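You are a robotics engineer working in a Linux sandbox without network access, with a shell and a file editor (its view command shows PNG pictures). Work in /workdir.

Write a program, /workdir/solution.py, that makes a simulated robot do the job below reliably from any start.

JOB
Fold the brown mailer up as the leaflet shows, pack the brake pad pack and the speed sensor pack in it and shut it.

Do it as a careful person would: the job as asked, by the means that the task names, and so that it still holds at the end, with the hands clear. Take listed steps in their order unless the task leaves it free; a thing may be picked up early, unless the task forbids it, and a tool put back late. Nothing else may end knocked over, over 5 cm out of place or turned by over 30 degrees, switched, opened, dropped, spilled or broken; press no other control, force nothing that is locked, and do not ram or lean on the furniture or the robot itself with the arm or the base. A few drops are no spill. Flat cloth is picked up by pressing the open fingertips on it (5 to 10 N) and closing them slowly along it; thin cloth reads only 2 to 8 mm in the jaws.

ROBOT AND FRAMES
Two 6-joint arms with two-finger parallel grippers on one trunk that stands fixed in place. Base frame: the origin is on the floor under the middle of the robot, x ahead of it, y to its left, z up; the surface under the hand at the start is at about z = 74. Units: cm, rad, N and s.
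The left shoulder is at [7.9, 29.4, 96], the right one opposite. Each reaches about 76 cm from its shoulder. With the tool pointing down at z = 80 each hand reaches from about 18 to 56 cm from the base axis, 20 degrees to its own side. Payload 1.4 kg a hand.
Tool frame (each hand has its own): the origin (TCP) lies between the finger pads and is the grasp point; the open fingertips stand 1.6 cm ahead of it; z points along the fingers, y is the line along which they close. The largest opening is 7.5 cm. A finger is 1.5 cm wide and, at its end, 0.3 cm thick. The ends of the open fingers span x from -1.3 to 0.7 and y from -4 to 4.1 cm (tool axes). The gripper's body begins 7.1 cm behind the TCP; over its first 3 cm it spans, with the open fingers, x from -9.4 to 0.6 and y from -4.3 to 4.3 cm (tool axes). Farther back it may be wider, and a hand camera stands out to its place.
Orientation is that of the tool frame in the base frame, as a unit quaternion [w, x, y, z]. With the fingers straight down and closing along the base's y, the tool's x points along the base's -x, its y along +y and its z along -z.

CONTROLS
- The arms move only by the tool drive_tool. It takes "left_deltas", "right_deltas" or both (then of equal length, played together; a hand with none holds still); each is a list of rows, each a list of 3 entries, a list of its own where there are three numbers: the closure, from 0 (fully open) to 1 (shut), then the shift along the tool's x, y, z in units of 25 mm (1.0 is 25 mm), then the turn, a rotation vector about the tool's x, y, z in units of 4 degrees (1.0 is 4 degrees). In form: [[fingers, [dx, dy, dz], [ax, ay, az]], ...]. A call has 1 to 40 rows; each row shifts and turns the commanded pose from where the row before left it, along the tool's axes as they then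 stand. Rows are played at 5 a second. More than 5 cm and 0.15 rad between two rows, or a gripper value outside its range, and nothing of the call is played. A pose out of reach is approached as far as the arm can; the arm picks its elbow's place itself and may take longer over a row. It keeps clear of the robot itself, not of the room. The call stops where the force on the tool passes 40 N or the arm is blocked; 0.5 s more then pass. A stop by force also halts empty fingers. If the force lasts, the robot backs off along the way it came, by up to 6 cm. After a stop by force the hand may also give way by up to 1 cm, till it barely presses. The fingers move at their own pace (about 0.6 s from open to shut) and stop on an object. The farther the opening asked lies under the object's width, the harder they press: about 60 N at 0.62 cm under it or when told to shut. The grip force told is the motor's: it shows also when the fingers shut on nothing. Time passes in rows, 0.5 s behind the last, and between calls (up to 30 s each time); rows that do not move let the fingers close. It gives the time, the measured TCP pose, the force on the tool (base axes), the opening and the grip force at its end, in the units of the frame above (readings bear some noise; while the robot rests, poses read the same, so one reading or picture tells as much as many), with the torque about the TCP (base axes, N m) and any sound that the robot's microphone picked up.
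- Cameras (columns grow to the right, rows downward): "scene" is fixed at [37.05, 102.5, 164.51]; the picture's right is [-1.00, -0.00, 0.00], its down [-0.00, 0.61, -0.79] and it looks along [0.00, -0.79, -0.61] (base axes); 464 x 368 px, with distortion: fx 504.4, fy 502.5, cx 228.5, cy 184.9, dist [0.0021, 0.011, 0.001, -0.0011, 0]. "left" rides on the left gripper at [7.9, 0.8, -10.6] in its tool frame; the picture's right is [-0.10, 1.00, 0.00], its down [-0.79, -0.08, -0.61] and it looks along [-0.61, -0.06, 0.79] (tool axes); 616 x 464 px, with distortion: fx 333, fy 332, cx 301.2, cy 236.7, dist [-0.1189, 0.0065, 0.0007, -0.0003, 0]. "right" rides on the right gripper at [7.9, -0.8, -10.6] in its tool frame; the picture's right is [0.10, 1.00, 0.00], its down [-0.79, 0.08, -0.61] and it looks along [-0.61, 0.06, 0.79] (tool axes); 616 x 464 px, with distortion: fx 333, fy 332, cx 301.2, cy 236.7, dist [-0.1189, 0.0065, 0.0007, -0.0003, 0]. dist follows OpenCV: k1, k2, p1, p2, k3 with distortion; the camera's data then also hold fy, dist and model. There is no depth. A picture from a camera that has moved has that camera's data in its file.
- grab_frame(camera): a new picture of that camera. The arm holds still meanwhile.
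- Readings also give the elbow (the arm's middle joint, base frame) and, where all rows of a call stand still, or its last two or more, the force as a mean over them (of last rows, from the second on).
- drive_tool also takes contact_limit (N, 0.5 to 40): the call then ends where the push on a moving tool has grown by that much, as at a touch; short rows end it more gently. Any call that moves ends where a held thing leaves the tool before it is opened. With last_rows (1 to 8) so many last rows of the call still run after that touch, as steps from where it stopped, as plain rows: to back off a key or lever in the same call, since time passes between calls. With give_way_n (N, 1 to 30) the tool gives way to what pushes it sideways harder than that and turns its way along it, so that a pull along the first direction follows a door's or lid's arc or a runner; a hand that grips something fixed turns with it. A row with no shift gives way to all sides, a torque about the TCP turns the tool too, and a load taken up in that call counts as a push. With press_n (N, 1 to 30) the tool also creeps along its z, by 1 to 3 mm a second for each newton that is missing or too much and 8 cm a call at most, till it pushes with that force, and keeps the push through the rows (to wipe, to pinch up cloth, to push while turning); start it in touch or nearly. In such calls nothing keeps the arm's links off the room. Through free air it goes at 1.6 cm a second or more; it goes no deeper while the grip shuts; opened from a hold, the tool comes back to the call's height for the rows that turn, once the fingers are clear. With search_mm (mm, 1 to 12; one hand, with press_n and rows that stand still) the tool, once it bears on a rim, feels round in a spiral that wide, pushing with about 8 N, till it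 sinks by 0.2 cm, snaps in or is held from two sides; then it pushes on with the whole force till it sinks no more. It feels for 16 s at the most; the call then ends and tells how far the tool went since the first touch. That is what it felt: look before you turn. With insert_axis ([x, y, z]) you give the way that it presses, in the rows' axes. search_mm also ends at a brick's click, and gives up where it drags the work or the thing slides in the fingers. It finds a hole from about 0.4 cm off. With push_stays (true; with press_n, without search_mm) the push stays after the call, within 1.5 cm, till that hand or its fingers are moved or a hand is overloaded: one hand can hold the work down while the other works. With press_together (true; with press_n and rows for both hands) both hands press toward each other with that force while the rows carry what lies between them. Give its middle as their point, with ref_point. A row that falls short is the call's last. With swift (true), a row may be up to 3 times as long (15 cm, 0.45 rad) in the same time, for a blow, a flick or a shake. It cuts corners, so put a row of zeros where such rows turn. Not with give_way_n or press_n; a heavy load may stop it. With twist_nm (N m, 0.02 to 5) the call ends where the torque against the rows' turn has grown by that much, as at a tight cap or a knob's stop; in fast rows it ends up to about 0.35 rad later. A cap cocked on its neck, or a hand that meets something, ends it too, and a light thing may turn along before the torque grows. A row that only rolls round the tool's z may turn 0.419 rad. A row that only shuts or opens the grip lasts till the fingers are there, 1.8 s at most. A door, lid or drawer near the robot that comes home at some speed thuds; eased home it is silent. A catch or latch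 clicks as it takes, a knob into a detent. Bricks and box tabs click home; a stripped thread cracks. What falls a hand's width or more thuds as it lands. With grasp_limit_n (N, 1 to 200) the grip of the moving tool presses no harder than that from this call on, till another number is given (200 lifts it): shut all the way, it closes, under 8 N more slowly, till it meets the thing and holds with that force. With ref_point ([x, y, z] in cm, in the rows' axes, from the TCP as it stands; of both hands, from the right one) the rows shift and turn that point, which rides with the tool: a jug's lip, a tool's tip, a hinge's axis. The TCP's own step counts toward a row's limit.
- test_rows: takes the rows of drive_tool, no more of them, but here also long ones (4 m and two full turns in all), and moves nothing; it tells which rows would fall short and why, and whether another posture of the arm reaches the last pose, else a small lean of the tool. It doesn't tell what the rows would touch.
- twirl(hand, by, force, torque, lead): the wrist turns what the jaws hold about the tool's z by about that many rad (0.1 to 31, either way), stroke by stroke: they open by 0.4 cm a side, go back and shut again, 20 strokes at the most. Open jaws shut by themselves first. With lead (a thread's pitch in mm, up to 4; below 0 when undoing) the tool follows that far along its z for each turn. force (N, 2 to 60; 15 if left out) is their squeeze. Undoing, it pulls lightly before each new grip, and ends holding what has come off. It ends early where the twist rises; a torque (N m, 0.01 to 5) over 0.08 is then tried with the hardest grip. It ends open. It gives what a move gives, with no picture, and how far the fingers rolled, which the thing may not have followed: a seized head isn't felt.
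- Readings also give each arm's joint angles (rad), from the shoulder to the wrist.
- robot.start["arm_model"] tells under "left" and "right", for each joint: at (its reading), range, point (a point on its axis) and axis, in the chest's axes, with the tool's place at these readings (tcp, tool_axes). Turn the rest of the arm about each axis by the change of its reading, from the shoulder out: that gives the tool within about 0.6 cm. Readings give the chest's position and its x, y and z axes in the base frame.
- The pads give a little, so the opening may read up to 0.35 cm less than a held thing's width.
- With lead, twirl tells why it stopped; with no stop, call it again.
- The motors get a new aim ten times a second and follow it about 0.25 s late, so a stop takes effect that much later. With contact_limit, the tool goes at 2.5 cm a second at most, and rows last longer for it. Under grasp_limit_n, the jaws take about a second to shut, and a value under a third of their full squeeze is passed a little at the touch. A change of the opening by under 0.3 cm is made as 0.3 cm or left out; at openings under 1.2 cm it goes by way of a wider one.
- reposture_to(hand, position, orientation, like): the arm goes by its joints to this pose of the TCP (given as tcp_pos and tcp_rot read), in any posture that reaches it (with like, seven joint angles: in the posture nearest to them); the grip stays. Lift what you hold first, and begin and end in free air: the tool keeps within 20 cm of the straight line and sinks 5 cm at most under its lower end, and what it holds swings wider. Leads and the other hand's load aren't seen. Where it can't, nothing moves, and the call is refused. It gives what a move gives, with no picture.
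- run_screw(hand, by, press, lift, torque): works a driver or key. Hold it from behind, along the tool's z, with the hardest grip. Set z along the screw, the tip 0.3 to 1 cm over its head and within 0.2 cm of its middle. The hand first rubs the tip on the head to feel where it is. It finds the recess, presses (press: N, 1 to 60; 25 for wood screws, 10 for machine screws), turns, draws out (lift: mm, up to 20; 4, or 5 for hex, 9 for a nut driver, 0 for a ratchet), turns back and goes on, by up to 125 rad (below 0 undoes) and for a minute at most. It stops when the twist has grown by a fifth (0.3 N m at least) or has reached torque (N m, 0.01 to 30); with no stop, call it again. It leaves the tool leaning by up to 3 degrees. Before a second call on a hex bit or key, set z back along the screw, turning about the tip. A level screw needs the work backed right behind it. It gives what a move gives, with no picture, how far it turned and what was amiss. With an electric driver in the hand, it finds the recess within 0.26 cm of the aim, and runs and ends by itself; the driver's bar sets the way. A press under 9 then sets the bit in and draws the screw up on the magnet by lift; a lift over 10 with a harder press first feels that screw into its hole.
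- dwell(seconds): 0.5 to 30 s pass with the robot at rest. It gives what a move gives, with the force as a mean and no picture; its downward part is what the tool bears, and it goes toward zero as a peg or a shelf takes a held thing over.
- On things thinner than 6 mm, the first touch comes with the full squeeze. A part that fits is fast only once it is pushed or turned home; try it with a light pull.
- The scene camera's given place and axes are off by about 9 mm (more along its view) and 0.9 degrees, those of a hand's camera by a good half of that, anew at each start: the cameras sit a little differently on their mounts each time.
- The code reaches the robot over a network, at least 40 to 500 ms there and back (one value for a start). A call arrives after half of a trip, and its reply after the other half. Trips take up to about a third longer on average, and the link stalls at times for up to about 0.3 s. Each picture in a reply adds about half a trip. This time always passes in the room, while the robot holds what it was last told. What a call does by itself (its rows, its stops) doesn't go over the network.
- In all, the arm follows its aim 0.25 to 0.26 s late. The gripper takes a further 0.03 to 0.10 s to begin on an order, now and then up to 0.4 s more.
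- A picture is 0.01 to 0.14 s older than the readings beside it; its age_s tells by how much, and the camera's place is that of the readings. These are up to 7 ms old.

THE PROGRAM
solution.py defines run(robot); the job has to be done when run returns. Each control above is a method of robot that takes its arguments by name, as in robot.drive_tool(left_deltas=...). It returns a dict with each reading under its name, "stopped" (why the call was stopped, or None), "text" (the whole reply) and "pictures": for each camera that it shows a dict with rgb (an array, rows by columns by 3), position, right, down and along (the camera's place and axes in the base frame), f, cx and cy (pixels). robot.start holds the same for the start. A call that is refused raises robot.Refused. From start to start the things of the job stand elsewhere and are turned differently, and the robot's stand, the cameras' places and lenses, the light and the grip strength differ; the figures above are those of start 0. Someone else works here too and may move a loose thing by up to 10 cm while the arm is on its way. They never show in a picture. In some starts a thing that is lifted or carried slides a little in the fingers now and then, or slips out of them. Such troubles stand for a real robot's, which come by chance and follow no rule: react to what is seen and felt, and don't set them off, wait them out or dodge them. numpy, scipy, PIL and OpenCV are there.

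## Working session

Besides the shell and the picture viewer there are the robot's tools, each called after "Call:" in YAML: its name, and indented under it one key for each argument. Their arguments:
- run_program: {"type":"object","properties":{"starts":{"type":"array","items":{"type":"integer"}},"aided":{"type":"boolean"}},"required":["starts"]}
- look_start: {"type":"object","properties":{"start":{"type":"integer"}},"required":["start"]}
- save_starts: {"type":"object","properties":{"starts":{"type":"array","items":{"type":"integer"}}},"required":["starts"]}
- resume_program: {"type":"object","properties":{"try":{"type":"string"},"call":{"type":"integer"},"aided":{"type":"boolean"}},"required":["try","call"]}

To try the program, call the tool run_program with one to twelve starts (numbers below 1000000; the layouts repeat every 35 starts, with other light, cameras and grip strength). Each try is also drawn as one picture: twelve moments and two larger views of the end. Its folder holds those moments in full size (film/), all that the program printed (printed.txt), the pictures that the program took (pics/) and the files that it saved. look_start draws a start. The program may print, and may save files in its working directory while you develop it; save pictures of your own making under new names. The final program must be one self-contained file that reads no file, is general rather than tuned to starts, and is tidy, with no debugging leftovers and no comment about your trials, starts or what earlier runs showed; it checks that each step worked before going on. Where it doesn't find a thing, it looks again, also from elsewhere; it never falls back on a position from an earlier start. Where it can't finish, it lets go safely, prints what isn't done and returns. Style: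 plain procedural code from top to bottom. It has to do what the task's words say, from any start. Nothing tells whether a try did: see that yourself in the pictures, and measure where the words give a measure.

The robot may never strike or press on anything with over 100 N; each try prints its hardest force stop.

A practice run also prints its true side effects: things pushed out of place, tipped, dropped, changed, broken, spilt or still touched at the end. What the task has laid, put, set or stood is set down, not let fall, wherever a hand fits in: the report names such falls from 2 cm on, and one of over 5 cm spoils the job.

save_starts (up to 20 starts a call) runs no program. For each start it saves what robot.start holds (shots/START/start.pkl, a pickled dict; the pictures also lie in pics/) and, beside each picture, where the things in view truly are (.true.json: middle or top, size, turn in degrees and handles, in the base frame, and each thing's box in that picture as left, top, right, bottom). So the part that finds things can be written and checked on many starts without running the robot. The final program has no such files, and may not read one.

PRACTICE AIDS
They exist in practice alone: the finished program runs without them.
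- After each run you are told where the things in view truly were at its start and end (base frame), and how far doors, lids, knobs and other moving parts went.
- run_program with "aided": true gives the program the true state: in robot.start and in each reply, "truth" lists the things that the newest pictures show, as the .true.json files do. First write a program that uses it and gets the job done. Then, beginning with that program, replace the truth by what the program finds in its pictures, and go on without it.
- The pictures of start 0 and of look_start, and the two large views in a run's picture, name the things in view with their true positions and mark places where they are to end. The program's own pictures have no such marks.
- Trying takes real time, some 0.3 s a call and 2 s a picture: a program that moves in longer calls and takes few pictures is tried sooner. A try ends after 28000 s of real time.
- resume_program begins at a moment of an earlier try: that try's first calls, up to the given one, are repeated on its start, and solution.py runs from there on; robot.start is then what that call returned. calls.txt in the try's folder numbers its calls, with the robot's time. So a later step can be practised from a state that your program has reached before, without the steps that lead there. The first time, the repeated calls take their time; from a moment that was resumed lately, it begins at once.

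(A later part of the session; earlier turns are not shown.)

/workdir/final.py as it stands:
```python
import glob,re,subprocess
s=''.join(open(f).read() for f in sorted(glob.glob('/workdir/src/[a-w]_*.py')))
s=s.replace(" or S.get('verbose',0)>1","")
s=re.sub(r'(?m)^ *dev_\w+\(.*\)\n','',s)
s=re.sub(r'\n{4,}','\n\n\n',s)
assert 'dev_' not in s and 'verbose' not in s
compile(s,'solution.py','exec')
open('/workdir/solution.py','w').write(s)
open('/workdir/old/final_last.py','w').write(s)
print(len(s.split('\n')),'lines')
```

```bash
cd /workdir; python3 final.py; sed -n 1,520p solution.py
```

```text
2325 lines
"""Folds a mailer from its flat blank, lays two packs in it and shuts it.

The mailer is a model of hinged panels. Its pose and its crease angles are fitted to the hand cameras' pictures,
together with the arms' own errors. A step is a way of fingertip stops in the mailer's frame (origin in the middle
of the base, y toward the lid); the hands stand so that they keep clear, and the step is repeated until the pictures
show that it is done. Lengths are in cm, forces in N, creases and headings in degrees, joints in rad.
"""

import re

import cv2
import numpy as np
from scipy.optimize import least_squares
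from scipy.spatial.transform import Rotation

TABLE = 74.0
HANDS = ("left", "right")
SIDE = {"left": 1, "right": -1}
OTHER = {"left": "right", "right": "left"}
DOWN = np.diag([-1.0, 1.0, -1.0])
TIP = 1.6
JAW = 7.5
BACKLASH = np.array([3.2, 1.5, 0.5, 3.3, 3.3, 4.5]) * 1e-3
DRAG_UP = np.array([6.0, 23.0, 13.0, 22.0, 19.0, 19.0]) * 1e-3
DRAG_DOWN = np.array([6.0, 29.0, 20.0, 24.0, 20.0, 19.0]) * 1e-3
STIFFNESS = np.array([80.0, 80.0, 80.0, 10.0, 10.0, 10.0])
# An arm's errors: joint offsets, camera shift and turn, sag of four joints, shoulder shift and turn.
ERROR_MEAN = np.r_[np.zeros(12), 0.008, 0.009, 0.011, -0.005, 0, 0, 0, 0, -0.008, 0]
ERROR_SPREAD = np.r_[0.012, 0.02, 0.02, 0.035, 0.035, 0.04, [0.5] * 3, [0.008] * 3, [0.006] * 4, 0.6, 0.4, 0.25, [0.006] * 3]

S = {}


class Hitch(Exception):
    """A step could not be done this time."""


# ---------------------------------------------------------------- geometry

def turn(axis, degrees):
    return Rotation.from_euler(axis, degrees, degrees=True).as_matrix()


def spin(vector):
    return cv2.Rodrigues(np.asarray(vector, float))[0]


def unspin(R):
    return Rotation.from_matrix(R).as_rotvec()


def unit(v):
    v = np.asarray(v, float)
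    return v / np.linalg.norm(v)


def frame(z, x):
    z = unit(z)
    x = unit(np.asarray(x, float) - z * np.dot(x, z))
    return np.c_[x, np.cross(z, x), z]


def wrap(degrees):
    return (degrees + 180.0) % 360.0 - 180.0


# ---------------------------------------------------------------- the arms

def about(axis, angle):
    """The turn about one of the three axes, for any number of angles."""
    R = np.zeros(np.shape(angle) + (3, 3))
    a, b = (axis + 1) % 3, (axis + 2) % 3
    R[..., axis, axis] = 1
    R[..., a, a] = R[..., b, b] = np.cos(angle)
    R[..., b, a] = np.sin(angle)
    R[..., a, b] = -R[..., b, a]
    return R


def links(hand, q):
    """The shoulder, the elbow, the forearm's end and the wrist, for any number of postures."""
    slopes = np.stack([0 * q[..., 0] + np.pi / 2, q[..., 1], q[..., 1] + q[..., 2] - 0.2402, q[..., 1:4].sum(-1)])
    lengths = np.array([2, 26.4, 25.22, 7.4]).reshape((4,) + (1,) * (q.ndim - 1))
    out, up = np.cumsum(lengths * np.sin(slopes), 0), np.cumsum(lengths * np.cos(slopes), 0)
    return np.stack([6 + out * np.cos(q[..., 0]), 30 * SIDE[hand] + out * np.sin(q[..., 0]), 96 + up], -1)


def forward(hand, q):
    """The TCP's pose at the given joint angles, as the robot reckons it."""
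    R = about(2, q[..., 0]) @ about(1, q[..., 1:4].sum(-1) - np.pi) @ about(0, q[..., 4]) @ about(2, q[..., 5]) @ DOWN
    return links(hand, q)[3] + 16.63 * R[..., 2] + 4.4 * R[..., 0], R


def inverse(hand, p, R):
    """The joint angles for poses, and the room that is left to the nearest limit (below 0: out of reach)."""
    w = p - 16.63 * R[..., 2] - 4.4 * R[..., 0] - [6, 30 * SIDE[hand], 96]
    yaw = np.arctan2(w[..., 1], w[..., 0])
    M = about(2, -yaw) @ R @ DOWN
    pitch, roll = np.arctan2(M[..., 0, 2], M[..., 2, 2]), np.arctan2(M[..., 1, 0], M[..., 1, 1])
    lean = -np.arcsin(np.clip(M[..., 1, 2], -1, 1))
    out, up = np.hypot(w[..., 0], w[..., 1]) - 2 + 7.4 * np.sin(pitch), w[..., 2] + 7.4 * np.cos(pitch)
    span = np.hypot(out, up)
    bend = np.arccos(np.clip((span ** 2 - 26.4 ** 2 - 25.22 ** 2) / (2 * 26.4 * 25.22), -1, 1))
    shoulder = np.arctan2(out, up) - np.arctan2(25.22 * np.sin(bend), 26.4 + 25.22 * np.cos(bend))
    elbow = bend + 0.2402
    q = np.stack([yaw, shoulder, elbow, pitch - shoulder - elbow + np.pi, lean, roll], -1)
    return q, np.min([(51.62 - span) / 10, 1.536 - abs(q[..., 3]), 1.536 - abs(lean), 2.06 - abs(roll), 3.05 - elbow], 0)


def loads(q):
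    """How much of the arm's own weight each joint bears; about 1 is much."""
    q = q.T
    pitch = q[1] + q[2] + q[3] - np.pi
    wrist = -np.sin(pitch) * (7.4 + 5.6 * np.cos(q[4]))
    elbow = wrist + 50.4 * np.sin(q[1] + q[2] - 0.2402)
    shoulder = elbow + 92.4 * np.sin(q[1])
    return np.array([0 * pitch, shoulder / 100, elbow / 50, wrist / 10, np.sin(q[4]) * np.cos(pitch), 0 * pitch]).T


def deflection(q, errors):
    """How far the links stand from what the motors read: offsets, and sag under their own weight."""
    return errors[:6] + np.r_[0, errors[12:16], 0] * loads(q)


def drag(q, way):
    """How far each motor has to lead its joint for that to move some way. The shoulder's friction grows with its load."""
    return np.where(way > 0, DRAG_UP, DRAG_DOWN) * [1, 0.25 + 0.83 * abs(loads(q)[1]), 1, 1, 1, 1]


def true_pose(hand, q, lag=0.0, errors=None):
    errors = S[hand]["errors"] if errors is None else errors
    p, R = forward(hand, q + deflection(q, errors) - BACKLASH * lag)
    foot, lean = np.array([6, 30 * SIDE[hand], 92.0]), spin(errors[19:22])
    return foot + lean @ (p - foot) + errors[16:19], lean @ R


def joints_for(hand, p, R):
    """The motor angles that truly bring the TCP to any number of poses, and the room left to the limits."""
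    errors = S[hand]["errors"]
    foot, lean = np.array([6, 30 * SIDE[hand], 92.0]), spin(errors[19:22])
    q, room = inverse(hand, foot + (p - errors[16:19] - foot) @ lean, lean.T @ R)
    q = q - deflection(q - deflection(q, errors), errors)
    return q, np.minimum(room, ([1.536, 1.536, 2.06] - abs(q[..., 3:])).min(-1))


def effort(hand, q, force):
    """How far the motors have to aim beyond any number of postures for the fingertips to push with a force and a torque."""
    if not np.any(force):
        return 0 * q
    (p, R), (moved, turned) = forward(hand, q[..., None, :]), forward(hand, q[..., None, :] + 1e-5 * np.eye(6))
    twist = (turned @ np.swapaxes(R, -1, -2))[..., [2, 0, 1], [1, 2, 0]]
    return ((moved - p + TIP * (turned - R)[..., 2]) @ force[:3] / 100 + twist @ force[3:]) / 1e-5 / STIFFNESS


def listen(reply):
    S["clicks"] += str(reply.get("heard")).count("click")
    return reply


def take_readings(reply):
    S["reply"] = listen(reply)
    for hand in HANDS:
        arm, j, side = S[hand], reply[hand + "_joint angles"], SIDE[hand]
        arm["q"] = np.array([-side * j[0], j[1], j[3], j[4], side * (j[5] - np.pi / 2), side * j[6]])
        arm["opening"], arm["squeeze"] = reply[hand + "_opening"], reply[hand + "_finger_force"]
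        arm.setdefault("aim", arm["q"].copy())
        arm.setdefault("asked", arm["opening"])
        pull = arm["aim"] - arm["q"] - effort(hand, arm["q"], arm["force"])
        arm["lag"] = np.clip(pull / drag(arm["q"], pull), -1, 1)


def set_up(robot):
    S.clear()
    S.update(robot=robot, box=np.array([200.0, 0, 0]), home=np.array([43.0, 0, -90]), folds=dict(FLAT), packs={}, clicks=0, fixed={}, attempt=0,
             inside=np.full(GRID.shape[:2], 99.0), apart=np.full(GRID.shape[:2], 99.0),
             spread=np.diag(np.r_[np.zeros(FOLDS.stop), ERROR_SPREAD, ERROR_SPREAD] ** 2))
    for hand in HANDS:
        S[hand] = {"errors": ERROR_MEAN.copy(), "force": np.zeros(6), "load": 0.0, "whites": [], "outmost": 2.0, "bumps": []}
    take_readings(robot.start)


def pose_of(hand):
    """Where the fingertips truly are, and the tool's axes."""
    p, R = true_pose(hand, S[hand]["q"], S[hand]["lag"])
    return p + TIP * R[:, 2], R


def rows_for(aims):
    """For each hand, the rows that take it through its list of (motor aim, opening), and the aims before and after each row."""
    count = max(len(steps) for steps in aims.values())
    steps = {hand: [(S[hand]["aim"], None)] + list(s) + [s[-1]] * (count - len(s)) for hand, s in aims.items()}
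    rows, ends = {hand: [] for hand in aims}, {hand: [s[0]] for hand, s in steps.items()}
    for k in range(count):
        parts = 1
        for hand, s in steps.items():
            (p0, R0), (p1, R1) = forward(hand, s[k][0]), forward(hand, s[k + 1][0])
            parts = max(parts, int(max(np.linalg.norm(p1 - p0) / 4.6, np.linalg.norm(unspin(R0.T @ R1)) / 0.14)) + 1)
        for hand, s in steps.items():
            between, closure = np.linspace(s[k][0], s[k + 1][0], parts + 1), float(np.clip(1 - s[k + 1][1] / JAW, 0, 1))
            for q0, q1 in zip(between[:-1], between[1:]):
                (p0, R0), (p1, R1) = forward(hand, q0), forward(hand, q1)
                rows[hand].append([closure, (R0.T @ (p1 - p0) / 2.5).tolist(), (np.degrees(unspin(R0.T @ R1)) / 4).tolist()])
                ends[hand].append((q1, s[k + 1][1]))
    return rows, ends


def hemmed_in(hand):
    """Whether an arm has so little room on its own side that it has to stay in front of the chest."""
    return S[hand]["outmost"] < -0.3


def widest_swing(hand):
    return min([S[hand]["outmost"]] + [SIDE[hand] * bump[0] - 0.05 for bump in S[hand]["bumps"]])


def room_outside(hand, q):
    """How far any number of postures are from the leaves on an arm's outer side, and from where it has bumped into something."""
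    swing = SIDE[hand] * q[..., 0]
    room = S[hand]["outmost"] + 0.08 - swing
    for bump in S[hand]["bumps"]:
        room = np.minimum(room, np.maximum(SIDE[hand] * bump[0] - 0.01 - swing, np.abs(q[..., 1] - bump[1] - 0.03) - 0.15))
    return room


def note_bump(hand, reason):
    """Notes the posture of an arm that something holds up on its outer side."""
    arm, side = S[hand], SIDE[hand]
    swing, lead = side * arm["q"][0], side * (arm["aim"][0] - arm["q"][0])
    held_up = hand + " hand): the arm was blocked" in reason if reason else lead > 0.035
    if hand + " hand)" in reason and swing > 0 and pose_of(hand)[0][2] > TABLE + 15:
        arm["bumps"].append(arm["q"][:2] - [0.3 * side * (lead < 0), 0])
    elif held_up and ("upper arm on something outside" in reason or hemmed_in(hand) and swing > arm["outmost"] - 0.12 and not arm["force"].any()):
        arm["bumps"].append(arm["q"][:2])


def gone_slack(hand):
    """Whether a hand that ought to be pushing hard feels nothing: then the robot has dropped the aims without a word."""
    lead = np.linalg.norm(forward(hand, S[hand]["aim"])[0] - forward(hand, S[hand]["q"])[0])
    return lead > 6 and np.linalg.norm(S["reply"][hand + "_wrist_force"]) < 0.4 * lead


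def take_stop(reason, moving):
    """A stop takes the load off both hands; after a harmless one, a hand that was holding the work takes it up again."""
    # A light pinch reads as a lost thing, and a hard push together with the joints' friction as an overload.
    pushing_hard = [hand + " hand): the force" for hand in HANDS if np.linalg.norm(S[hand]["force"][:3]) > 14.5]
    S["harmless"] = any(why in reason for why in ["left the tool", "blocked"] + pushing_hard)
    holding = {hand: [(q, S[hand]["asked"]) for q in np.linspace(S[hand]["q"], S[hand]["aim"], 6)[1:]]
               for hand in HANDS if S["harmless"] and hand not in moving and S[hand]["force"].any()}
    for hand in HANDS:
        S[hand].update(aim=S[hand]["q"].copy(), force=S[hand]["force"] * (hand in holding))
    if holding and not play(holding):
        S["harmless"] = False


def play(aims):
    """Plays, for each hand named, a list of (motor aim, opening). Says whether all of it was played."""
    rows, ends = rows_for(aims)
    total = len(next(iter(rows.values())))
    for first in range(0, total, 40):
        reply = S["robot"].drive_tool(**{hand + "_deltas": rows[hand][first:first + 40] for hand in rows})
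        short = re.search(r"as far as the arm can: row (\d+).*?short by ([\d.]+) cm", reply["text"])
        played = first + int(short[1]) if short else min(first + 40, total)
        for hand in rows:
            (before, _), (aim, asked) = ends[hand][played - 1:played + 1]
            missed = min(float(short[2]) / (2.5 * np.linalg.norm(rows[hand][played - 1][1]) + 0.01), 1) if short else 0
            S[hand].update(aim=aim + missed * (before - aim), asked=asked)
        take_readings(reply)
        for hand in rows:
            note_bump(hand, reply["stopped"] or "")
        if reply["stopped"] or any(map(gone_slack, HANDS)):
            take_stop(reply["stopped"] or "blocked", rows)
            return False
        if short:
            S["harmless"] = False
            for hand in rows:
                S[hand]["force"] = np.zeros(6)
            return False
    return True


def within_limits(q, margin=0.0):
    return np.clip(q, np.add([-2.5, -1.5, 0.27, -1.53, -1.53, -2.05], margin), np.subtract([2.5, 2.05, 3.04, 1.53, 1.53, 2.05], margin))


def against_friction(hand, route):
    """For a route of (posture, opening, force), motor aims that lead each joint by its friction and its load."""
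    arm = S[hand]
    lag, before, aims = arm["lag"], arm["q"], []
    for q, opening, force in route:
        lag = np.clip(lag + (q - before) / 0.003, -1, 1)
        # An arm that stays too far behind its aim counts as blocked.
        force = force * 13 / max(13, np.linalg.norm(forward(hand, q + effort(hand, q, force))[0] - forward(hand, q)[0]))
        before, arm["force"] = q, force
        lead = lag * (drag(q, lag) + BACKLASH) + effort(hand, q, force)
        aims.append((within_limits(q + lead), opening))
    return aims


def stop(tip, R=np.eye(3), opening=0.0, force=(0, 0, 0), step=1.5, exact=0.0, **more):
    """A point on a hand's way: step is its pace there in cm a row, exact how near it has to come."""
    return dict(tip=np.asarray(tip, float), R=R, opening=opening, force=np.r_[force, 0, 0, 0.0][:6], step=step, exact=exact, **more)


def route_through(hand, way):
    route, last = [], stop(*pose_of(hand), opening=S[hand]["asked"], force=S[hand]["force"])
    for goal in way:
        swing = unspin(last["R"].T @ goal["R"])
        rows = max(np.linalg.norm(goal["tip"] - last["tip"]) / goal["step"], np.linalg.norm(swing) / min(0.13, 0.1 * goal["step"]),
                   np.linalg.norm(goal["force"] - last["force"]) / 3, abs(goal["opening"] - last["opening"]) / goal["step"] / 1.5)
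        rows = goal.get("rows", int(rows) + 1)
        for t in np.arange(1, rows + 1) / rows:
            tip, opening, force = [last[key] + (goal[key] - last[key]) * t for key in ("tip", "opening", "force")]
            R = last["R"] @ spin(swing * t)
            q, room = joints_for(hand, tip - TIP * R[:, 2], R)
            if room < -0.1:
                raise Hitch("a pose is out of the %s arm's reach" % hand)
            route.append((q, opening, force))
        last = goal
    return route


def move(hand, way):
    """Takes the fingertips along a way of stops. Says whether nothing stopped them."""
    first = 0
    for k, goal in enumerate(way):
        if goal["exact"] or goal.get("pause") or k == len(way) - 1:
            for _ in range(3):
                aims = against_friction(hand, route_through(hand, way[first:k + 1]))
                if play({hand: aims + aims[-1:] * int(goal.get("pause", 0) / 0.2)}):
                    break
                first += int(np.argmin([np.linalg.norm(pose_of(hand)[0] - s["tip"]) for s in way[first:k + 1]]))
                if not S["harmless"] or np.linalg.norm(pose_of(hand)[0] - way[first]["tip"]) > 3:
                    return False
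            if goal["exact"]:
                settle(hand, goal)
            if np.linalg.norm(pose_of(hand)[0] - goal["tip"]) > goal.get("near", 99):
                return False
            first = k + 1
    return True


def settle(hand, goal, tries=4):
    """Corrects each joint by what it still misses."""
    arm = S[hand]
    wanted = joints_for(hand, goal["tip"] - TIP * goal["R"][:, 2], goal["R"])[0]
    for _ in range(tries):
        if not goal["exact"] < np.linalg.norm(pose_of(hand)[0] - goal["tip"]) < goal.get("mend", 1.2):
            break
        miss = wanted - (arm["q"] - BACKLASH * arm["lag"])
        lead = np.copysign(drag(arm["q"], miss), miss)
        rest = arm["q"] + effort(hand, arm["q"], arm["force"])
        aim = np.where((arm["aim"] - rest) / lead > 0.4, arm["aim"] + miss, rest + miss + 0.8 * lead)
        aim = np.where(np.abs(miss) > [0.0012, 0.0015, 0.0015, 0.003, 0.004, 0.01], aim, arm["aim"])
        if not play({hand: [(within_limits(aim), arm["asked"])]}):
            break


def jaws(hand, opening, rows=2):
    play({hand: [(S[hand]["aim"], opening)] * rows})


def wait(seconds):
    take_readings(S["robot"].dwell(seconds=seconds))


# ---------------------------------------------------------------- the mailer

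def panel_table():
    """Each panel's parent, a point on its crease, the way it points from there, and its corners, all lying flat."""
    def both(half):
        return half + [(-x, y) for x, y in half[::-1]]

    table = {"base": (None, (0, 5.65), (0, -1), both([(9.32, -5.65), (9.32, 5.65)])),
             "front": ("base", (0, -5.65), (0, -1), both([(9, -11.37), (9, -5.65)])),
             "back": ("base", (0, 5.65), (0, 1), both([(9, 5.65), (9, 11.45)])),
             "lid": ("back", (0, 11.45), (0, 1), both([(8.2, 11.45), (8.2, 22.43)])),
             "tuck": ("lid", (0, 22.43), (0, 1), both([(7.75, 22.43), (7.75, 25.2), (7.4, 26.4), (6.6, 27.25), (5.6, 27.5)]))}
    ear = [(9, 5.98), (14.1, 5.98), (14.1, 9.65), (11.6, 11.05), (9, 11.2)]
    for side, mark in ((1, "+"), (-1, "-")):
        for name, parent, corners in (
                ("front ear", "front", [(x, -y) for x, y in ear]),
                ("back ear", "back", ear),
                ("wing", "lid", [(8.2, 11.7), (9.2, 11.9), (10.2, 12.55), (11.3, 13.7), (13, 16.2), (13, 20.05), (8.2, 21.7)]),
                ("outer", "base", [(9.32, -5.8), (15.12, -5.8), (15.12, 5.8), (9.32, 5.8)]),
                ("top", "outer" + mark, [(15.12, -5.42), (15.8, -5.42), (15.8, 5.42), (15.12, 5.42)]),
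                ("inner", "top" + mark, [(15.8, -5.42), (21.3, -5.1), (21.3, 5.1), (15.8, 5.42)])):
            table[name + mark] = (parent, (side * corners[0][0], 0), (side, 0), [(side * x, y) for x, y in corners])
    panels = {}
    for name, (parent, crease, outward, corners) in table.items():
        corners = np.array(corners, float)
        sides = np.roll(corners, -1, 0) - corners
        normals = sides[:, ::-1] * [1, -1] / np.linalg.norm(sides, axis=1)[:, None]
        normals *= np.sign(((corners - corners.mean(0)) * normals).sum(1))[:, None]
        panels[name] = {"parent": parent, "crease": np.r_[crease, MID], "axis": np.cross(np.r_[outward, 0.0], [0, 0, 1.0]),
                        "corners": corners, "normals": normals, "limits": (corners * normals).sum(1)}
    return panels


MID = 0.15
PANELS = panel_table()
FLAT = {name: 0.0 for name in PANELS}


def box_frame(box):
    """The mailer's origin and axes from its x, y, heading and, where it is lifted, its height."""
    return np.array([box[0], box[1], TABLE + sum(box[3:])]), turn("z", box[2])


def folded(folds):
    """For each panel, the turn and shift that take it from lying flat to where it is, in the mailer's frame."""
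    places = {None: (np.eye(3), np.zeros(3))}
    for name, panel in PANELS.items():
        R, t = places[panel["parent"]]
        own = spin(panel["axis"] * np.radians(folds[name]))
        places[name] = (R @ own, t + R @ (panel["crease"] - own @ panel["crease"]))
    return places


def on_panel(name, point, folds):
    R, t = folded(folds)[name]
    return R @ np.asarray(point, float) + t


def gaps_to_card(points, folds):
    """For each panel, its name and how far points, in the mailer's frame, are from it."""
    for name, (R, t) in list(folded(folds).items())[1:]:
        local = (points - t) @ R
        beside = np.maximum((local[..., :2] @ PANELS[name]["normals"].T - PANELS[name]["limits"]).max(-1), 0)
        yield name, np.hypot(beside, local[..., 2] - MID) - MID


# ---------------------------------------------------------------- the table, as a map with one cell a centimetre

GRID = np.stack(np.meshgrid(np.arange(-20, 105.0), np.arange(-90, 91.0), TABLE, indexing="ij"), -1)[:, :, 0]


def cell(points):
    cells = np.clip(np.round(np.asarray(points)[..., :2] - GRID[0, 0, :2]), 0, np.array(GRID.shape[:2]) - 1).astype(int)
    return cells[..., 0], cells[..., 1]


def gap_to_things(points):
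    """How far points are from the things that are no part of the job; these are low or lean away."""
    return S["apart"][cell(points)] + 0.45 * (points[..., 2] - TABLE)


def distance_out(mask):
    """How far each cell is outside a region; below 0 within it."""
    mask = mask.astype(np.uint8)
    return np.clip(cv2.distanceTransform(1 - mask, cv2.DIST_L2, 5) - cv2.distanceTransform(mask, cv2.DIST_L2, 5), -99, 99)


def largest(mask):
    _, labels, stats, _ = cv2.connectedComponentsWithStats(mask.astype(np.uint8))
    return labels == 1 + stats[1:, 4].argmax() if mask.any() else mask > 0


def hull_of(mask):
    hull = np.zeros(mask.shape, np.uint8)
    if mask.any():
        cv2.fillConvexPoly(hull, cv2.convexHull(np.argwhere(mask)[:, ::-1].astype(np.int32)), 1)
    return hull > 0


def opened(mask, size):
    return cv2.morphologyEx(mask.astype(np.uint8), cv2.MORPH_OPEN, np.ones((size, size))) > 0


def grown(mask, size):
    return cv2.dilate(mask.astype(np.uint8), np.ones((size, size))) > 0


# ---------------------------------------------------------------- the arms' bulk, as balls (x, y, z, radius)

def finger_balls():
    balls = []
    for depth, thick, back in ((0.2, 0.35, 0.7), (0.9, 0.5, 1.4), (1.7, 0.65, 2.2), (2.6, 0.9, 3.0), (3.6, 1.25, 4.0),
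                               (4.8, 1.7, 5.2), (6.0, 2.3, 7.2), (7.2, 2.9, 9.4)):
        for x in np.linspace(0.65 - thick / 2, thick / 2 - back, min(int((back + 0.65) / 0.9) + 1, 4)):
            balls.append([x, thick / 2, TIP - depth, thick / 2])
    return np.array(balls)


FINGER = finger_balls()
BODY = np.array([[x, y, -8.1, 1.7] for x in (-8, -5.6, -3.2, -0.8) for y in (-3.2, 0, 3.2)]
                + [[-4.4, 0, -11, 3.1], [-4.4, 0, -14, 3.1], [8.8, 0, -11.8, 2.3], [5.5, 0, -13, 1.2], [2, 0, -13, 1.2]])
# The balls that make up each finger, the hand, its camera, the wrist, the forearm and the upper arm.
LIMBS = [np.arange(len(FINGER)), len(FINGER) + np.arange(len(FINGER))] + [
    2 * len(FINGER) + np.array(limb) for limb in (range(14), (14, 15, 16), (17, 18, 22), range(22, 28), (19, 20, 21))]


def arm_balls(hand, q, opening):
    """The balls of an arm, in the base frame, for any number of postures; the fingers' come first."""
    p, R = forward(hand, q)
    fingers = FINGER + [0, opening / 2, 0, 0]
    own = np.r_[fingers, fingers * [1, -1, 1, 1], BODY]
    centres = p[..., None, :] + own[:, :3] @ np.swapaxes(R, -1, -2)
    shoulder, elbow, knuckle, wrist = links(hand, q)
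    hinge = about(2, q[..., 0])[..., 1]
    crook = elbow + 0.24 * np.cross(knuckle - elbow, hinge)
    chain = [wrist, wrist + 0.7 * np.cross(wrist - knuckle, hinge), elbow, (elbow + shoulder) / 2, 0.75 * elbow + 0.25 * shoulder]
    chain += [knuckle + (crook - knuckle) * t for t in (0, 0.2, 0.4, 0.6, 0.8, 1)]
    return np.concatenate([centres, np.stack(chain, -2)], -2), np.r_[own[:, 3], [3.7] * len(chain)]


# ---------------------------------------------------------------- choosing how the hands stand

UP = np.array([0.0, 0.0, 1.0])
CHEST = np.array([14.6, 40, 85.3])
FINGERS = 2 * len(FINGER)
TIPS = np.r_[np.tile(FINGER[:, 2] > -0.5, 2), np.zeros(len(BODY) + 11, bool)]
HULL = np.array([[0, 3.3, -0.4, 3.5], [0, -3.3, -0.4, 3.5], [-4.3, 0, -7.3, 8.5], [8.7, 0, -12.1, 3.5]])
SWAYING = ("lid", "tuck", "wing+", "wing-")
COARSE = np.r_[np.tile((FINGER[:, 2] > 1.2) | (FINGER[:, 2] < -2.5), 2), np.ones(len(BODY) + 11, bool)]


def to_room(point):
    origin, B = box_frame(S["box"])
    return origin + B @ np.asarray(point, float)
```

```bash
cd /workdir; sed -n 521,960p solution.py
```

```text
def to_mailer(points, box=None):
    origin, B = box_frame(S["box"] if box is None else box)
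    return (points - origin) @ B


def pokes(toward, spread, tilts, best, step=30):
    """Tool axes that point down and, tilted, toward a heading or beside it, at any roll; with what each costs."""
    options = []
    for tilt in tilts:
        for aside in spread if tilt else [0]:
            R = turn("z", np.degrees(np.arctan2(toward[1], toward[0])) + aside) @ turn("y", -tilt) @ DOWN
            options += [(R @ turn("z", roll), abs(tilt - best) / 150 + abs(aside) / 300) for roll in range(0, 360, step)]
    return options


def straddles(across, pitches, best=0.0):
    """Tool axes whose fingers close along a line, pitched about it; with what each costs."""
    across = unit(across)
    z = unit(across * across[2] - UP)
    return [(spin(across * np.radians(pitch)) @ frame(z, flip * np.cross(across, z)), abs(pitch - best) / 150)
            for pitch in pitches for flip in (1, -1)]


def clearance(centres, radii, at):
    """How clear an arm's balls are, at a stop, of the card, the table and the packs: 1 is ample, 0 touches.

    The fingertips may touch the panels that the stop names under touch, the whole fingers those under grip.
    """
    local, folds = to_mailer(centres, at.get("box")), dict(S["folds"], **at.get("folds", {}))
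    finger = np.arange(len(radii)) < FINGERS
    ample, gap = np.where(finger, 0.5, 1.3), np.full(local.shape[:-1], 99.0)
    for name, near in gaps_to_card(local, folds):
        if name in at.get("clasp", ()):
            continue
        if name in at.get("grip", ()):
            near = near + 99 * finger
        elif name in at.get("touch", ()):
            near = near + 99 * TIPS + 0.4 * finger
        elif name in SWAYING:
            near = near - at.get("sway", 0.1) * np.maximum(local[..., 2] - 3, 0)
        gap = np.minimum(gap, near)
    gap = np.min([gap, np.where(TIPS, 99, centres[..., 2] - TABLE), gap_to_things(centres)], 0)
    for name, pack in S["packs"].items():
        if name not in at.get("grip", ()):
            near = (centres - pack["at"]) @ turn("z", pack["yaw"]) - [0, 0, pack["size"][2] / 2]
            gap = np.minimum(gap, np.linalg.norm(np.maximum(np.abs(near) - pack["size"] / 2, 0), axis=-1) - 0.5)
    return ((gap - radii) / ample).min(-1)


def gap_to_chest(points):
    return np.linalg.norm(np.maximum(np.abs(points) - CHEST, 0), axis=-1)


def gap_to_body(hand, q):
    """How far the hull that the robot keeps round a hand is from its chest and shoulders."""
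    p, R = forward(hand, q)
    centres = np.abs(p[..., None, :] + HULL[:, :3] @ np.swapaxes(R, -1, -2))
    shoulder = np.linalg.norm(np.maximum(np.abs(centres - [6.8, 30, 92]) - [0, 0, 5], 0), axis=-1) - 3.7
    return (np.minimum(gap_to_chest(centres), shoulder) - HULL[:, 3]).min(-1)


def gap_between(a, a_radii, b, b_radii):
    a, b = a[..., COARSE, :], b[..., COARSE, :]
    squares = (a ** 2).sum(-1)[..., :, None] + (b ** 2).sum(-1)[..., None, :] - 2 * a @ np.swapaxes(b, -1, -2)
    return (np.sqrt(np.maximum(squares, 0)) - a_radii[COARSE, None] - b_radii[COARSE]).min((-1, -2))


def rate(hand, way, options, keep):
    """The best of the options (axes, cost, shift) for a hand to go a way: (score, axes, shift, balls at each stop)."""
    axes, costs = np.array([o[0] for o in options]), np.array([o[1] for o in options])
    shifts = np.array([o[2] if len(o) > 2 else np.zeros(3) for o in options])
    costs = costs + 0.25 * (S["attempt"] > 0) * np.random.default_rng(S["attempt"]).random(len(costs))
    poses, score = [], np.ones(len(options))
    for s in way:
        origin, B = box_frame(s.get("box", S["box"]))
        R = B @ s["R"] @ axes
        p = origin + (s["tip"] + shifts @ s["R"].T) @ B.T - TIP * R[..., 2]
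        poses.append((p, R))
        q, room = joints_for(hand, p, R)
        room = np.minimum(room, 1.5 * room_outside(hand, q))
        aim = q + effort(hand, q, (s["force"].reshape(2, 3) @ B.T).ravel())
        lead = np.linalg.norm(forward(hand, aim)[0] - p, axis=1)
        score = np.min([score, (room - 0.01) / 0.15, (14 - lead) / 1.5, (gap_to_body(hand, np.stack([q, aim])).min(0) - 1) / 2.5], 0)
    alive, balls = np.nonzero(score > 0)[0], []
    if not len(alive):
        return []
    for s, (p, R) in zip(way, poses):
        balls.append(arm_balls(hand, inverse(hand, p[alive], R[alive])[0], s["opening"]))
        score[alive] = np.minimum(score[alive], clearance(*balls[-1], s))
    centres = np.stack([b[0] for b in balls], 1).astype(np.float32)
    order = [k for k in np.argsort(costs[alive] - score[alive])[:keep] if score[alive[k]] > 0]
    return [dict(hand=hand, score=score[alive[k]], cost=costs[alive[k]], axes=axes[alive[k]], shift=shifts[alive[k]], balls=centres[k],
                 radii=balls[0][1]) for k in order]


def grips(inward, pitches, best=0.0):
    """Tool axes, in a flat panel's frame, that take it by its faces; with what each costs."""
    z = np.r_[inward, 0.0]
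    return [(turn("z", p) @ frame(z, flip * np.cross(UP, z)), abs(p - best) / 150) for p in pitches for flip in (1, -1)]


def shifted(options, shifts):
    """Each of the options at each of some shifts (x, y, z, cost)."""
    return [(R, cost + shift[3], np.array(shift[:3], float)) for R, cost in options for shift in shifts]


def holding_way(way):
    return [stop([0, 0, 0.3], force=-20 * UP, folds=s.get("folds", {}), touch=s.get("under", ("base", "outer+", "outer-"))) for s in way]


def holds(spots, tilts=(0, 15, 28, 40, 50)):
    """Ways to press a closed hand on any of some spots (x, y, z, cost)."""
    return shifted([(R, np.arccos(-R[2, 2]) / 4) for R, _ in pokes([1, 0], range(0, 360, 30), tilts, 0)[::2]], spots)


def standing(hand, q=None):
    """An arm where it is, or at a posture, in the form of a rated option."""
    q = S[hand]["q"] if q is None else q
    centres, radii = arm_balls(hand, q + deflection(q, S[hand]["errors"]), S[hand]["opening"])
    return dict(hand=hand, score=1.0, cost=0.0, balls=centres[None], radii=radii)


def gap_to_other(plan):
    """How far a hand is, at the first stop of its plan, from the other arm where that is now."""
    return gap_between(plan["balls"][0], plan["radii"], standing(OTHER[plan["hand"]])["balls"][0], plan["radii"])


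def best_plan(way, options, other_way=None, other_options=None, hands=HANDS):
    """Which hand goes a way and how, and how the other goes its own (without one, it stays where it is); or None."""
    best, plan = -9.0, None
    for hand in hands:
        firsts = rate(hand, way, options, 40)
        seconds = rate(OTHER[hand], other_way, other_options, 250) if firsts and other_way else [standing(OTHER[hand])]
        count = min(len(way), len(other_way or way))
        for first in firsts if seconds else []:
            if first["score"] - first["cost"] <= best:
                break
            apart = gap_between(first["balls"][:count], first["radii"], np.array([s["balls"][:count] for s in seconds]), first["radii"]).min(1)
            score = np.minimum(np.minimum([s["score"] for s in seconds], (apart - 2.5) / 3.5), first["score"])
            total = np.where(score > 0, score - first["cost"] - [s["cost"] for s in seconds], -9)
            if total.max() > best:
                k = total.argmax()
                best, plan = total[k], dict(first, score=score[k], other=seconds[k])
    return plan


def homes_round(steps, reach):
    """Other poses on a grid about the box's home, the nearest first, that are on the table and off other things."""
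    shifts = steps * (np.array(list(np.ndindex(*[2 * n + 1 for n in reach]))) - reach)
    margin = min(8, S["inside"][cell(S["home"])])
    return [home for home in S["home"] + shifts[np.argsort(np.linalg.norm(shifts * [1.2, 1, 0.3], axis=1))] if not near_to(home, 1.0)
            and 32 < home[0] < 51 and S["inside"][cell(home)] >= margin and gap_to_things(corners_of(home, S["folds"])).min() > 1.5]


def choose(way, options, other_way=None, other_options=None, hands=HANDS):
    """The best plan; where there is none, or at first a poor one, a pose with a better one becomes the box's home."""
    plan, kept = best_plan(way, options, other_way, other_options, hands), S["home"]
    best = plan["score"] + 0.1 if plan else 0.0
    if not plan or plan["score"] < 0.2 and S["attempt"] < 2:
        for steps, reach, enough in (([2, 3, 8], (1, 2, 1), 0.5), ([3.5, 4, 11], (3, 5, 6), 0.3), ([1.5, 2, 4], (1, 1, 1), 0.6)):
            for home in homes_round(steps, reach):
                there = [stops and [dict(s, box=home) for s in stops] for stops in (way, other_way)]
                other = best < enough and best_plan(there[0], options, there[1], other_options, hands)
                if other and other["score"] > best + 0.05:
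                    S["home"], best = home, other["score"]
    if not plan or S["home"] is not kept:
        S["cramped"] = True
        raise Hitch("the hands need more room for this")
    return plan


def in_room(plan, way):
    """A way in the mailer's frame, as the chosen hand goes it."""
    stops = []
    for s in way:
        origin, B = box_frame(s.get("box", S["box"]))
        stops.append(dict(s, tip=origin + B @ (s["tip"] + s["R"] @ plan["shift"]), R=B @ s["R"] @ plan["axes"], force=(s["force"].reshape(2, 3) @ B.T).ravel()))
    return stops


def free_route(hand, end, opening):
    """The corners of a route by the joints to a posture, over or round whatever is in the way."""
    arm, other, side = S[hand], S[OTHER[hand]], SIDE[hand]
    ends, obstacle = np.array([arm["q"], end]), arm_balls(OTHER[hand], other["q"], other["opening"])
    outmost = arm["outmost"] - 0.27 if hemmed_in(hand) else max(*side * ends[:, 0], min(0.45, arm["outmost"]))
    chance, least, t = np.random.default_rng(0), np.inf, np.linspace(0, 1, 12)[:, None]
    for attempt in range(400):
        noise = chance.normal(0, [0.3, 0.15, 0.15, 0.2, 0.2, 0.3], (2, 6))
        if attempt < 80:
            vias, widest = ends + [0, -0.12 * min(attempt, 3 + attempt % 3), 0, 0, 0, 0] + noise * (attempt > 5), outmost
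        else:
            vias, widest = best[1:3] + noise * chance.random((2, 1)) ** 2, np.maximum(outmost, side * ends[:, 0])
        vias[:, 0] = side * np.minimum(side * vias[:, 0], widest)
        corners = np.r_[ends[:1], within_limits(vias, 0.06), ends[1:]]
        path = np.concatenate([a + (b - a) * t for a, b in zip(corners[:-1], corners[1:])])
        centres, radii = arm_balls(hand, path + deflection(arm["q"], arm["errors"]), opening)
        clear = np.min([clearance(centres, radii + arm["load"] * TIPS, {}) / 2.5, gap_between(centres, radii, *obstacle) / 5,
                        gap_to_body(hand, path) / 2.5, room_outside(hand, path) / 0.04], 0)
        tips = forward(hand, path)[0]
        needed = np.minimum(min(clear[0], 1) + np.linalg.norm(tips - tips[0], axis=1) / 8 - 0.15,
                            min(clear[-1], 1) + np.linalg.norm(tips - tips[-1], axis=1) / 8 - 0.15)
        lack = np.linalg.norm(np.maximum(np.minimum(needed, 1) - clear, 0))
        cost = lack + 0.1 * np.linalg.norm(np.diff(corners, axis=0), axis=1).sum()
        if not lack or cost < least:
            best, least = corners, cost
        if not lack:
            break
    return best


def travel(hand, goal):
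    """Goes to a stop through free air. An arm that is held up goes back the way it came."""
    arm = S[hand]
    start, end = arm["q"], within_limits(joints_for(hand, goal["tip"] - TIP * goal["R"][:, 2], goal["R"])[0])
    corners, route, bumps = free_route(hand, end, max(arm["asked"], goal["opening"])), [], len(arm["bumps"])
    for a, b in zip(corners[:-1], corners[1:]):
        rows = int(np.ceil(max(np.linalg.norm(forward(hand, a)[0] - forward(hand, b)[0]) / 3.5, np.abs(a - b).max() / 0.125)))
        route += [(a + (b - a) * k / rows, arm["asked"], np.zeros(6)) for k in range(1, rows + 1)]
    route.append((end, goal["opening"], np.zeros(6)))
    if not play({hand: against_friction(hand, route)}) and np.abs(end - arm["q"]).max() > 0.1 or len(arm["bumps"]) > bumps:
        gone = int(np.argmin([np.abs(q - arm["q"]).max() for q, _, _ in route]))
        play({hand: against_friction(hand, route[:gone][::-1] + [(start, *route[0][1:])])})
        raise Hitch("the %s arm was stopped on its way" % hand)
    # In free air, what the joints miss tells how far the motors' aim has strayed from where it is thought to be.
    miss = end - arm["q"] + BACKLASH * arm["lag"]
    arm["aim"] = arm["aim"] - np.clip(0.8 * miss - 0.5 * np.clip(miss, -0.012, 0.012), -0.06, 0.06) * (not arm["load"])
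    if goal["exact"]:
        settle(hand, goal)


def reaches(hand, goal):
    """Goes to a stop that can be done without. Says whether it got there."""
    try:
        travel(hand, goal)
    except Hitch:
        return False
    return True


def get_to(hand, goal):
    """Goes to a stop, if need be by other routes."""
    if not any(reaches(hand, goal) for _ in range(4)):
        travel(hand, goal)


# ---------------------------------------------------------------- cameras

BRAKE, SENSOR = "brake pad pack", "speed sensor pack"
PACKS = {BRAKE: np.array([7.5, 4.8, 1.7]), SENSOR: np.array([8.5, 4.5, 1.7])}


def project(view, points):
    d = (np.asarray(points, float) - view["p"]) @ view["R"]
    depth = np.maximum(d[..., 2], 1e-3)
    x, y = d[..., 0] / depth, d[..., 1] / depth
    k1, k2, p1, p2 = view["dist"][:4]
    r2 = np.minimum(x * x + y * y, 2.6)
    k = 1 + k1 * r2 + k2 * r2 * r2
    u = view["f"] * (x * k + 2 * p1 * x * y + p2 * (r2 + 2 * x * x)) + view["cx"]
    v = view["fy"] * (y * k + p1 * (r2 + 2 * y * y) + 2 * p2 * x * y) + view["cy"]
    return np.clip(np.stack([u, v], -1), -1e4, 1e4)


def rays_through(view, uv):
    """The rays through pixels, in the camera's axes."""
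    lens = np.array([[view["f"], 0, view["cx"]], [0, view["fy"], view["cy"]], [0, 0, 1.0]])
    flat = cv2.undistortPoints(np.asarray(uv, float).reshape(-1, 1, 2), lens, view["dist"])[:, 0]
    return np.c_[flat, np.ones(len(flat))]


def on_level(view, pixels, height):
    """Where the rays through some pixels come down to a height; those that do not, end far off."""
    rays = rays_through(view, pixels) @ view["R"].T
    return view["p"] + rays * (max(view["p"][2] - height, 3) / np.maximum(-rays[:, 2:], 0.01))


def sample(image, uv, outside=0.0):
    uv = np.asarray(uv, np.float32)
    if not uv.size:
        return uv[..., 0]
    return cv2.remap(image, uv[..., 0], uv[..., 1], cv2.INTER_LINEAR, borderValue=outside).reshape(uv.shape[:-1])


def mount(hand, errors):
    """The hand camera's place and axes in the tool frame."""
    along = unit([-0.609, -0.059 * SIDE[hand], 0.791])
    R = frame(along, [-0.097 * SIDE[hand], 0.995, 0.0])
    return np.array([7.9, 0.8 * SIDE[hand], -10.6]) + errors[6:9], spin(errors[9:12]) @ R


def camera_pose(view, errors):
    p, R = true_pose(view["hand"], view["q"], view["lag"], errors)
    at, axes = mount(view["hand"], errors)
    return p + R @ at, R @ axes


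def arms_in(view):
    """Where the chest, the hand's own fingers and the other arm hide things in a picture."""
    hand, other = view["hand"], S[OTHER[view["hand"]]]
    at, axes = mount(hand, S[hand]["errors"])
    p, R = forward(hand, view["q"])
    own = (dict(view, p=p + R @ at, R=R @ axes), *arm_balls(hand, view["q"], view["opening"]), 0.3, LIMBS[:3])
    others = (view, *arm_balls(OTHER[hand], other["q"] + deflection(other["q"], other["errors"]), other["opening"]), 1.0, LIMBS)
    (height, width), angles = view["layers"].shape[1:], np.arange(8) * np.pi / 4
    pixels = np.mgrid[2:width:4, 2:height:4].T
    chest = (gap_to_chest(on_level(view, pixels, CHEST[2])) < 1) | (gap_to_chest(on_level(view, pixels, CHEST[2] - 4)) < 1)
    mask = cv2.resize(chest.reshape(pixels.shape[:2]).astype(np.uint8), (width, height), interpolation=cv2.INTER_NEAREST)
    for eye, centres, radii, margin, limbs in (own, others):
        ring = np.c_[np.cos(angles), np.sin(angles)] @ eye["R"][:, :2].T
        for limb in limbs:
            limb = limb[(centres[limb] - eye["p"]) @ eye["R"][:, 2] > 3]
            if len(limb):
                uv = project(eye, centres[limb, None] + (radii[limb, None, None] + margin) * ring)
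                cv2.fillConvexPoly(mask, cv2.convexHull(uv.reshape(-1, 2).astype(np.int32)), 1)
    return mask


def layered(picture):
    """A picture as layers of light, yellow and red, with the colour of its brightest part and its camera."""
    image = np.log(cv2.GaussianBlur(np.asarray(picture["rgb"], np.float32), (0, 0), 0.7) + 8)
    layers = np.stack([image.mean(2), image[..., 1] - image[..., 2], image[..., 0] - image[..., 1]])
    coarse = layers[:, ::4, ::4]
    return {"layers": layers, "white": np.median(coarse[:, coarse[0] >= np.percentile(coarse[0], 85)], axis=1),
            "p": np.array(picture["position"]), "R": np.array([picture["right"], picture["down"], picture["along"]]).T,
            "f": picture["f"], "fy": picture.get("fy", picture["f"]), "cx": picture["cx"], "cy": picture["cy"],
            "dist": np.array(picture.get("dist", [0.0] * 5), float)}


def paints_in(light, yellow, red):
    return {BRAKE: opened((red - yellow > 0.33) & (light > -1.8), 2), SENSOR: opened((yellow < -0.25) & (red < -0.1), 2)}


def scene_view():
    view = layered(listen(S["robot"].grab_frame(camera="scene"))["pictures"]["scene"])
    return dict(view, paints=paints_in(*view["layers"] - view["white"][:, None, None]))


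def view_of(hand, picture):
    """A hand camera's picture, with the arm's posture and what the arms hide."""
    arm = S[hand]
    view = dict(layered(picture), hand=hand, q=arm["q"], lag=arm["lag"], opening=arm["opening"])
    arm["whites"].append(view["white"])
    view["p"], view["R"] = camera_pose(view, arm["errors"])
    view["hidden"] = arms_in(view)
    return developed(view)


def developed(view):
    """Sets a view's colours against the table's white, and marks where it shows card."""
    whites = np.array(S[view["hand"]]["whites"])
    white = np.median(whites[whites[:, 0] > whites[:, 0].max() - 0.4], axis=0)
    light, yellow, red = view["layers"] - white[:, None, None]
    card = np.clip(yellow / 0.3, 0, 1) * ((red > -0.03) & (red < 0.65))
    paints = paints_in(light, yellow, red)
    hidden = np.any([view["hidden"]] + [hull_of(largest(grown(paint, 7))) | grown(paint, 7) for paint in paints.values()], 0)
    clear = (~hidden | (cv2.erode(card, np.ones((3, 3))) > 0.6)).astype(np.float32)
    grid = np.mgrid[4:light.shape[1]:9, 4:light.shape[0]:9].reshape(2, -1).T
    votes = np.clip(3 * sample(card, grid) - 1.5, -0.5, 0.5) * sample(clear, grid)
    view["p"], view["R"] = camera_pose(view, S[view["hand"]]["errors"])
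    return dict(view, light=light, yellow=yellow, red=red, card=card, paints=paints, clear=clear,
                rays=rays_through(view, grid[votes != 0]), votes=votes[votes != 0])


def look(hand):
    """A view from a hand's camera, once its arm is at rest."""
    for _ in range(3):
        picture = listen(S["robot"].grab_frame(camera=hand))["pictures"][hand]
        p, R = forward(hand, S[hand]["q"])
        if np.linalg.norm(picture["position"] - p - R @ mount(hand, ERROR_MEAN)[0]) < 0.45:
            break
        wait(0.6)
    return view_of(hand, picture)


# ---------------------------------------------------------------- following the mailer in the pictures

def bounds_table():
    """The planes that bound the panels (owner, normal, limit), and points along their edges (owner, place, two normals)."""
    planes, edges = [], []
    for k, panel in enumerate(PANELS.values()):
        planes += [(k, *normal, 0, limit) for normal, limit in zip(panel["normals"], panel["limits"])]
        planes += [(k, 0, 0, 1, 2 * MID), (k, 0, 0, -1, 0)]
        for a, b, normal in zip(panel["corners"], np.roll(panel["corners"], -1, 0), panel["normals"]):
            count = int(np.linalg.norm(b - a) / 0.7)
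            edges += [(k, *(a + (b - a) * (i + 0.5) / count), MID + face * MID, *normal, 0, 0, 0, face) for i in range(count) for face in (1, -1)]
    return np.array(planes), np.array(edges)


PLANES, EDGES = bounds_table()
LINEAGE = np.eye(len(PANELS))
for _index, _panel in enumerate(PANELS.values()):
    if _panel["parent"]:
        LINEAGE[_index] += LINEAGE[list(PANELS).index(_panel["parent"])]
FOLDS = slice(3, 3 + len(PANELS))
ERRORS = {hand: slice(FOLDS.stop + k * len(ERROR_MEAN), FOLDS.stop + (k + 1) * len(ERROR_MEAN)) for k, hand in enumerate(HANDS)}
# How far joints and camera may be off in one picture alone, and how far an arm's errors may change between two looks.
JITTER = np.r_[0.001 + 0.5 * BACKLASH, [0.03] * 3, [0.0005] * 3]
DRIFT = np.r_[[0.0015] * 6, [0.0001] * 10, [0.05] * 3, [0.0001] * 3]


def placed(box, folds):
    """The panels' turns and shifts in the base frame."""
    origin, B = box_frame(box)
    places = list(folded(folds).values())[1:]
    return B @ np.array([R for R, _ in places]), origin + np.array([t for _, t in places]) @ B.T


def first_hits(eye, rays, R, t):
    """Which panel each ray from the eye meets first (-1: none), and at what multiple of its length."""
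    owner = PLANES[:, 0].astype(int)
    normals = np.einsum("pij,pj->pi", R[owner], PLANES[:, 1:4])
    slope = (normals @ rays.T + 1e-12).astype(np.float32)
    at = (PLANES[:, 4] + ((t[owner] - eye) * normals).sum(1)).astype(np.float32)[:, None] / slope
    spans = [(np.where(slope[owner == k] < 0, at[owner == k], 0).max(0), np.where(slope[owner == k] < 0, 1e9, at[owner == k]).min(0)) for k in range(len(R))]
    depth = np.array([np.where(enter < leave, enter, 1e9) for enter, leave in spans])
    return np.where(depth.min(0) < 1e9, depth.argmin(0), -1), depth.min(0)


def seen_edges(view, R, t):
    """The points of the panels' edges that should show in a picture."""
    owner = EDGES[:, 0].astype(int)
    points, side, face = np.einsum("nij,nkj->kni", R[owner], EDGES[:, 1:].reshape(-1, 3, 3))
    points = points + t[owner]
    rays, along, uv = points - view["p"], np.cross(side, face), project(view, points)
    out = np.cross(along, rays)
    keep = ((side * rays).sum(1) * (face * rays).sum(1) < 0) & (np.linalg.norm(out, axis=1) > 0.3 * np.linalg.norm(rays, axis=1))
    keep &= (rays @ view["R"][:, 2] > 3) & (sample(view["clear"], uv) > 0.9)
    out *= (np.sign((out * (side + face)).sum(1)) / np.linalg.norm(out, axis=1))[:, None]
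    owner, points, rays, along, uv, out = [a[keep] for a in (owner, points, rays, along, uv, out)]
    pixel = rays @ view["R"][:, 2:] / view["f"]
    inside = first_hits(view["p"], rays - 0.7 * pixel * out, R, t)[0]
    outside, beyond = first_hits(view["p"], rays + (3 * pixel + 0.1) * out, R, t)
    level = (np.abs((R[outside, :, 2] * R[owner, :, 2]).sum(1)) > 0.9) & (np.abs(((points - t[outside]) * R[outside, :, 2]).sum(1) - MID) < 0.6)
    keep = (inside == owner) & ((outside < 0) | (~level & ((beyond - 1) * np.linalg.norm(rays, axis=1) > -0.8)))
    across = (project(view, points + 0.01 * along) - uv)[:, ::-1] * [1, -1]
    across /= np.linalg.norm(across, axis=1)[:, None]
    gain = ((project(view, points + 0.01 * out) - uv) * across).sum(1)[:, None] / 0.01
    edges = dict(owner=owner, points=points, uv=uv, across=across * np.sign(gain), pull=out * np.abs(gain), rim=outside < 0)
    return {key: value[keep] for key, value in edges.items()}
```

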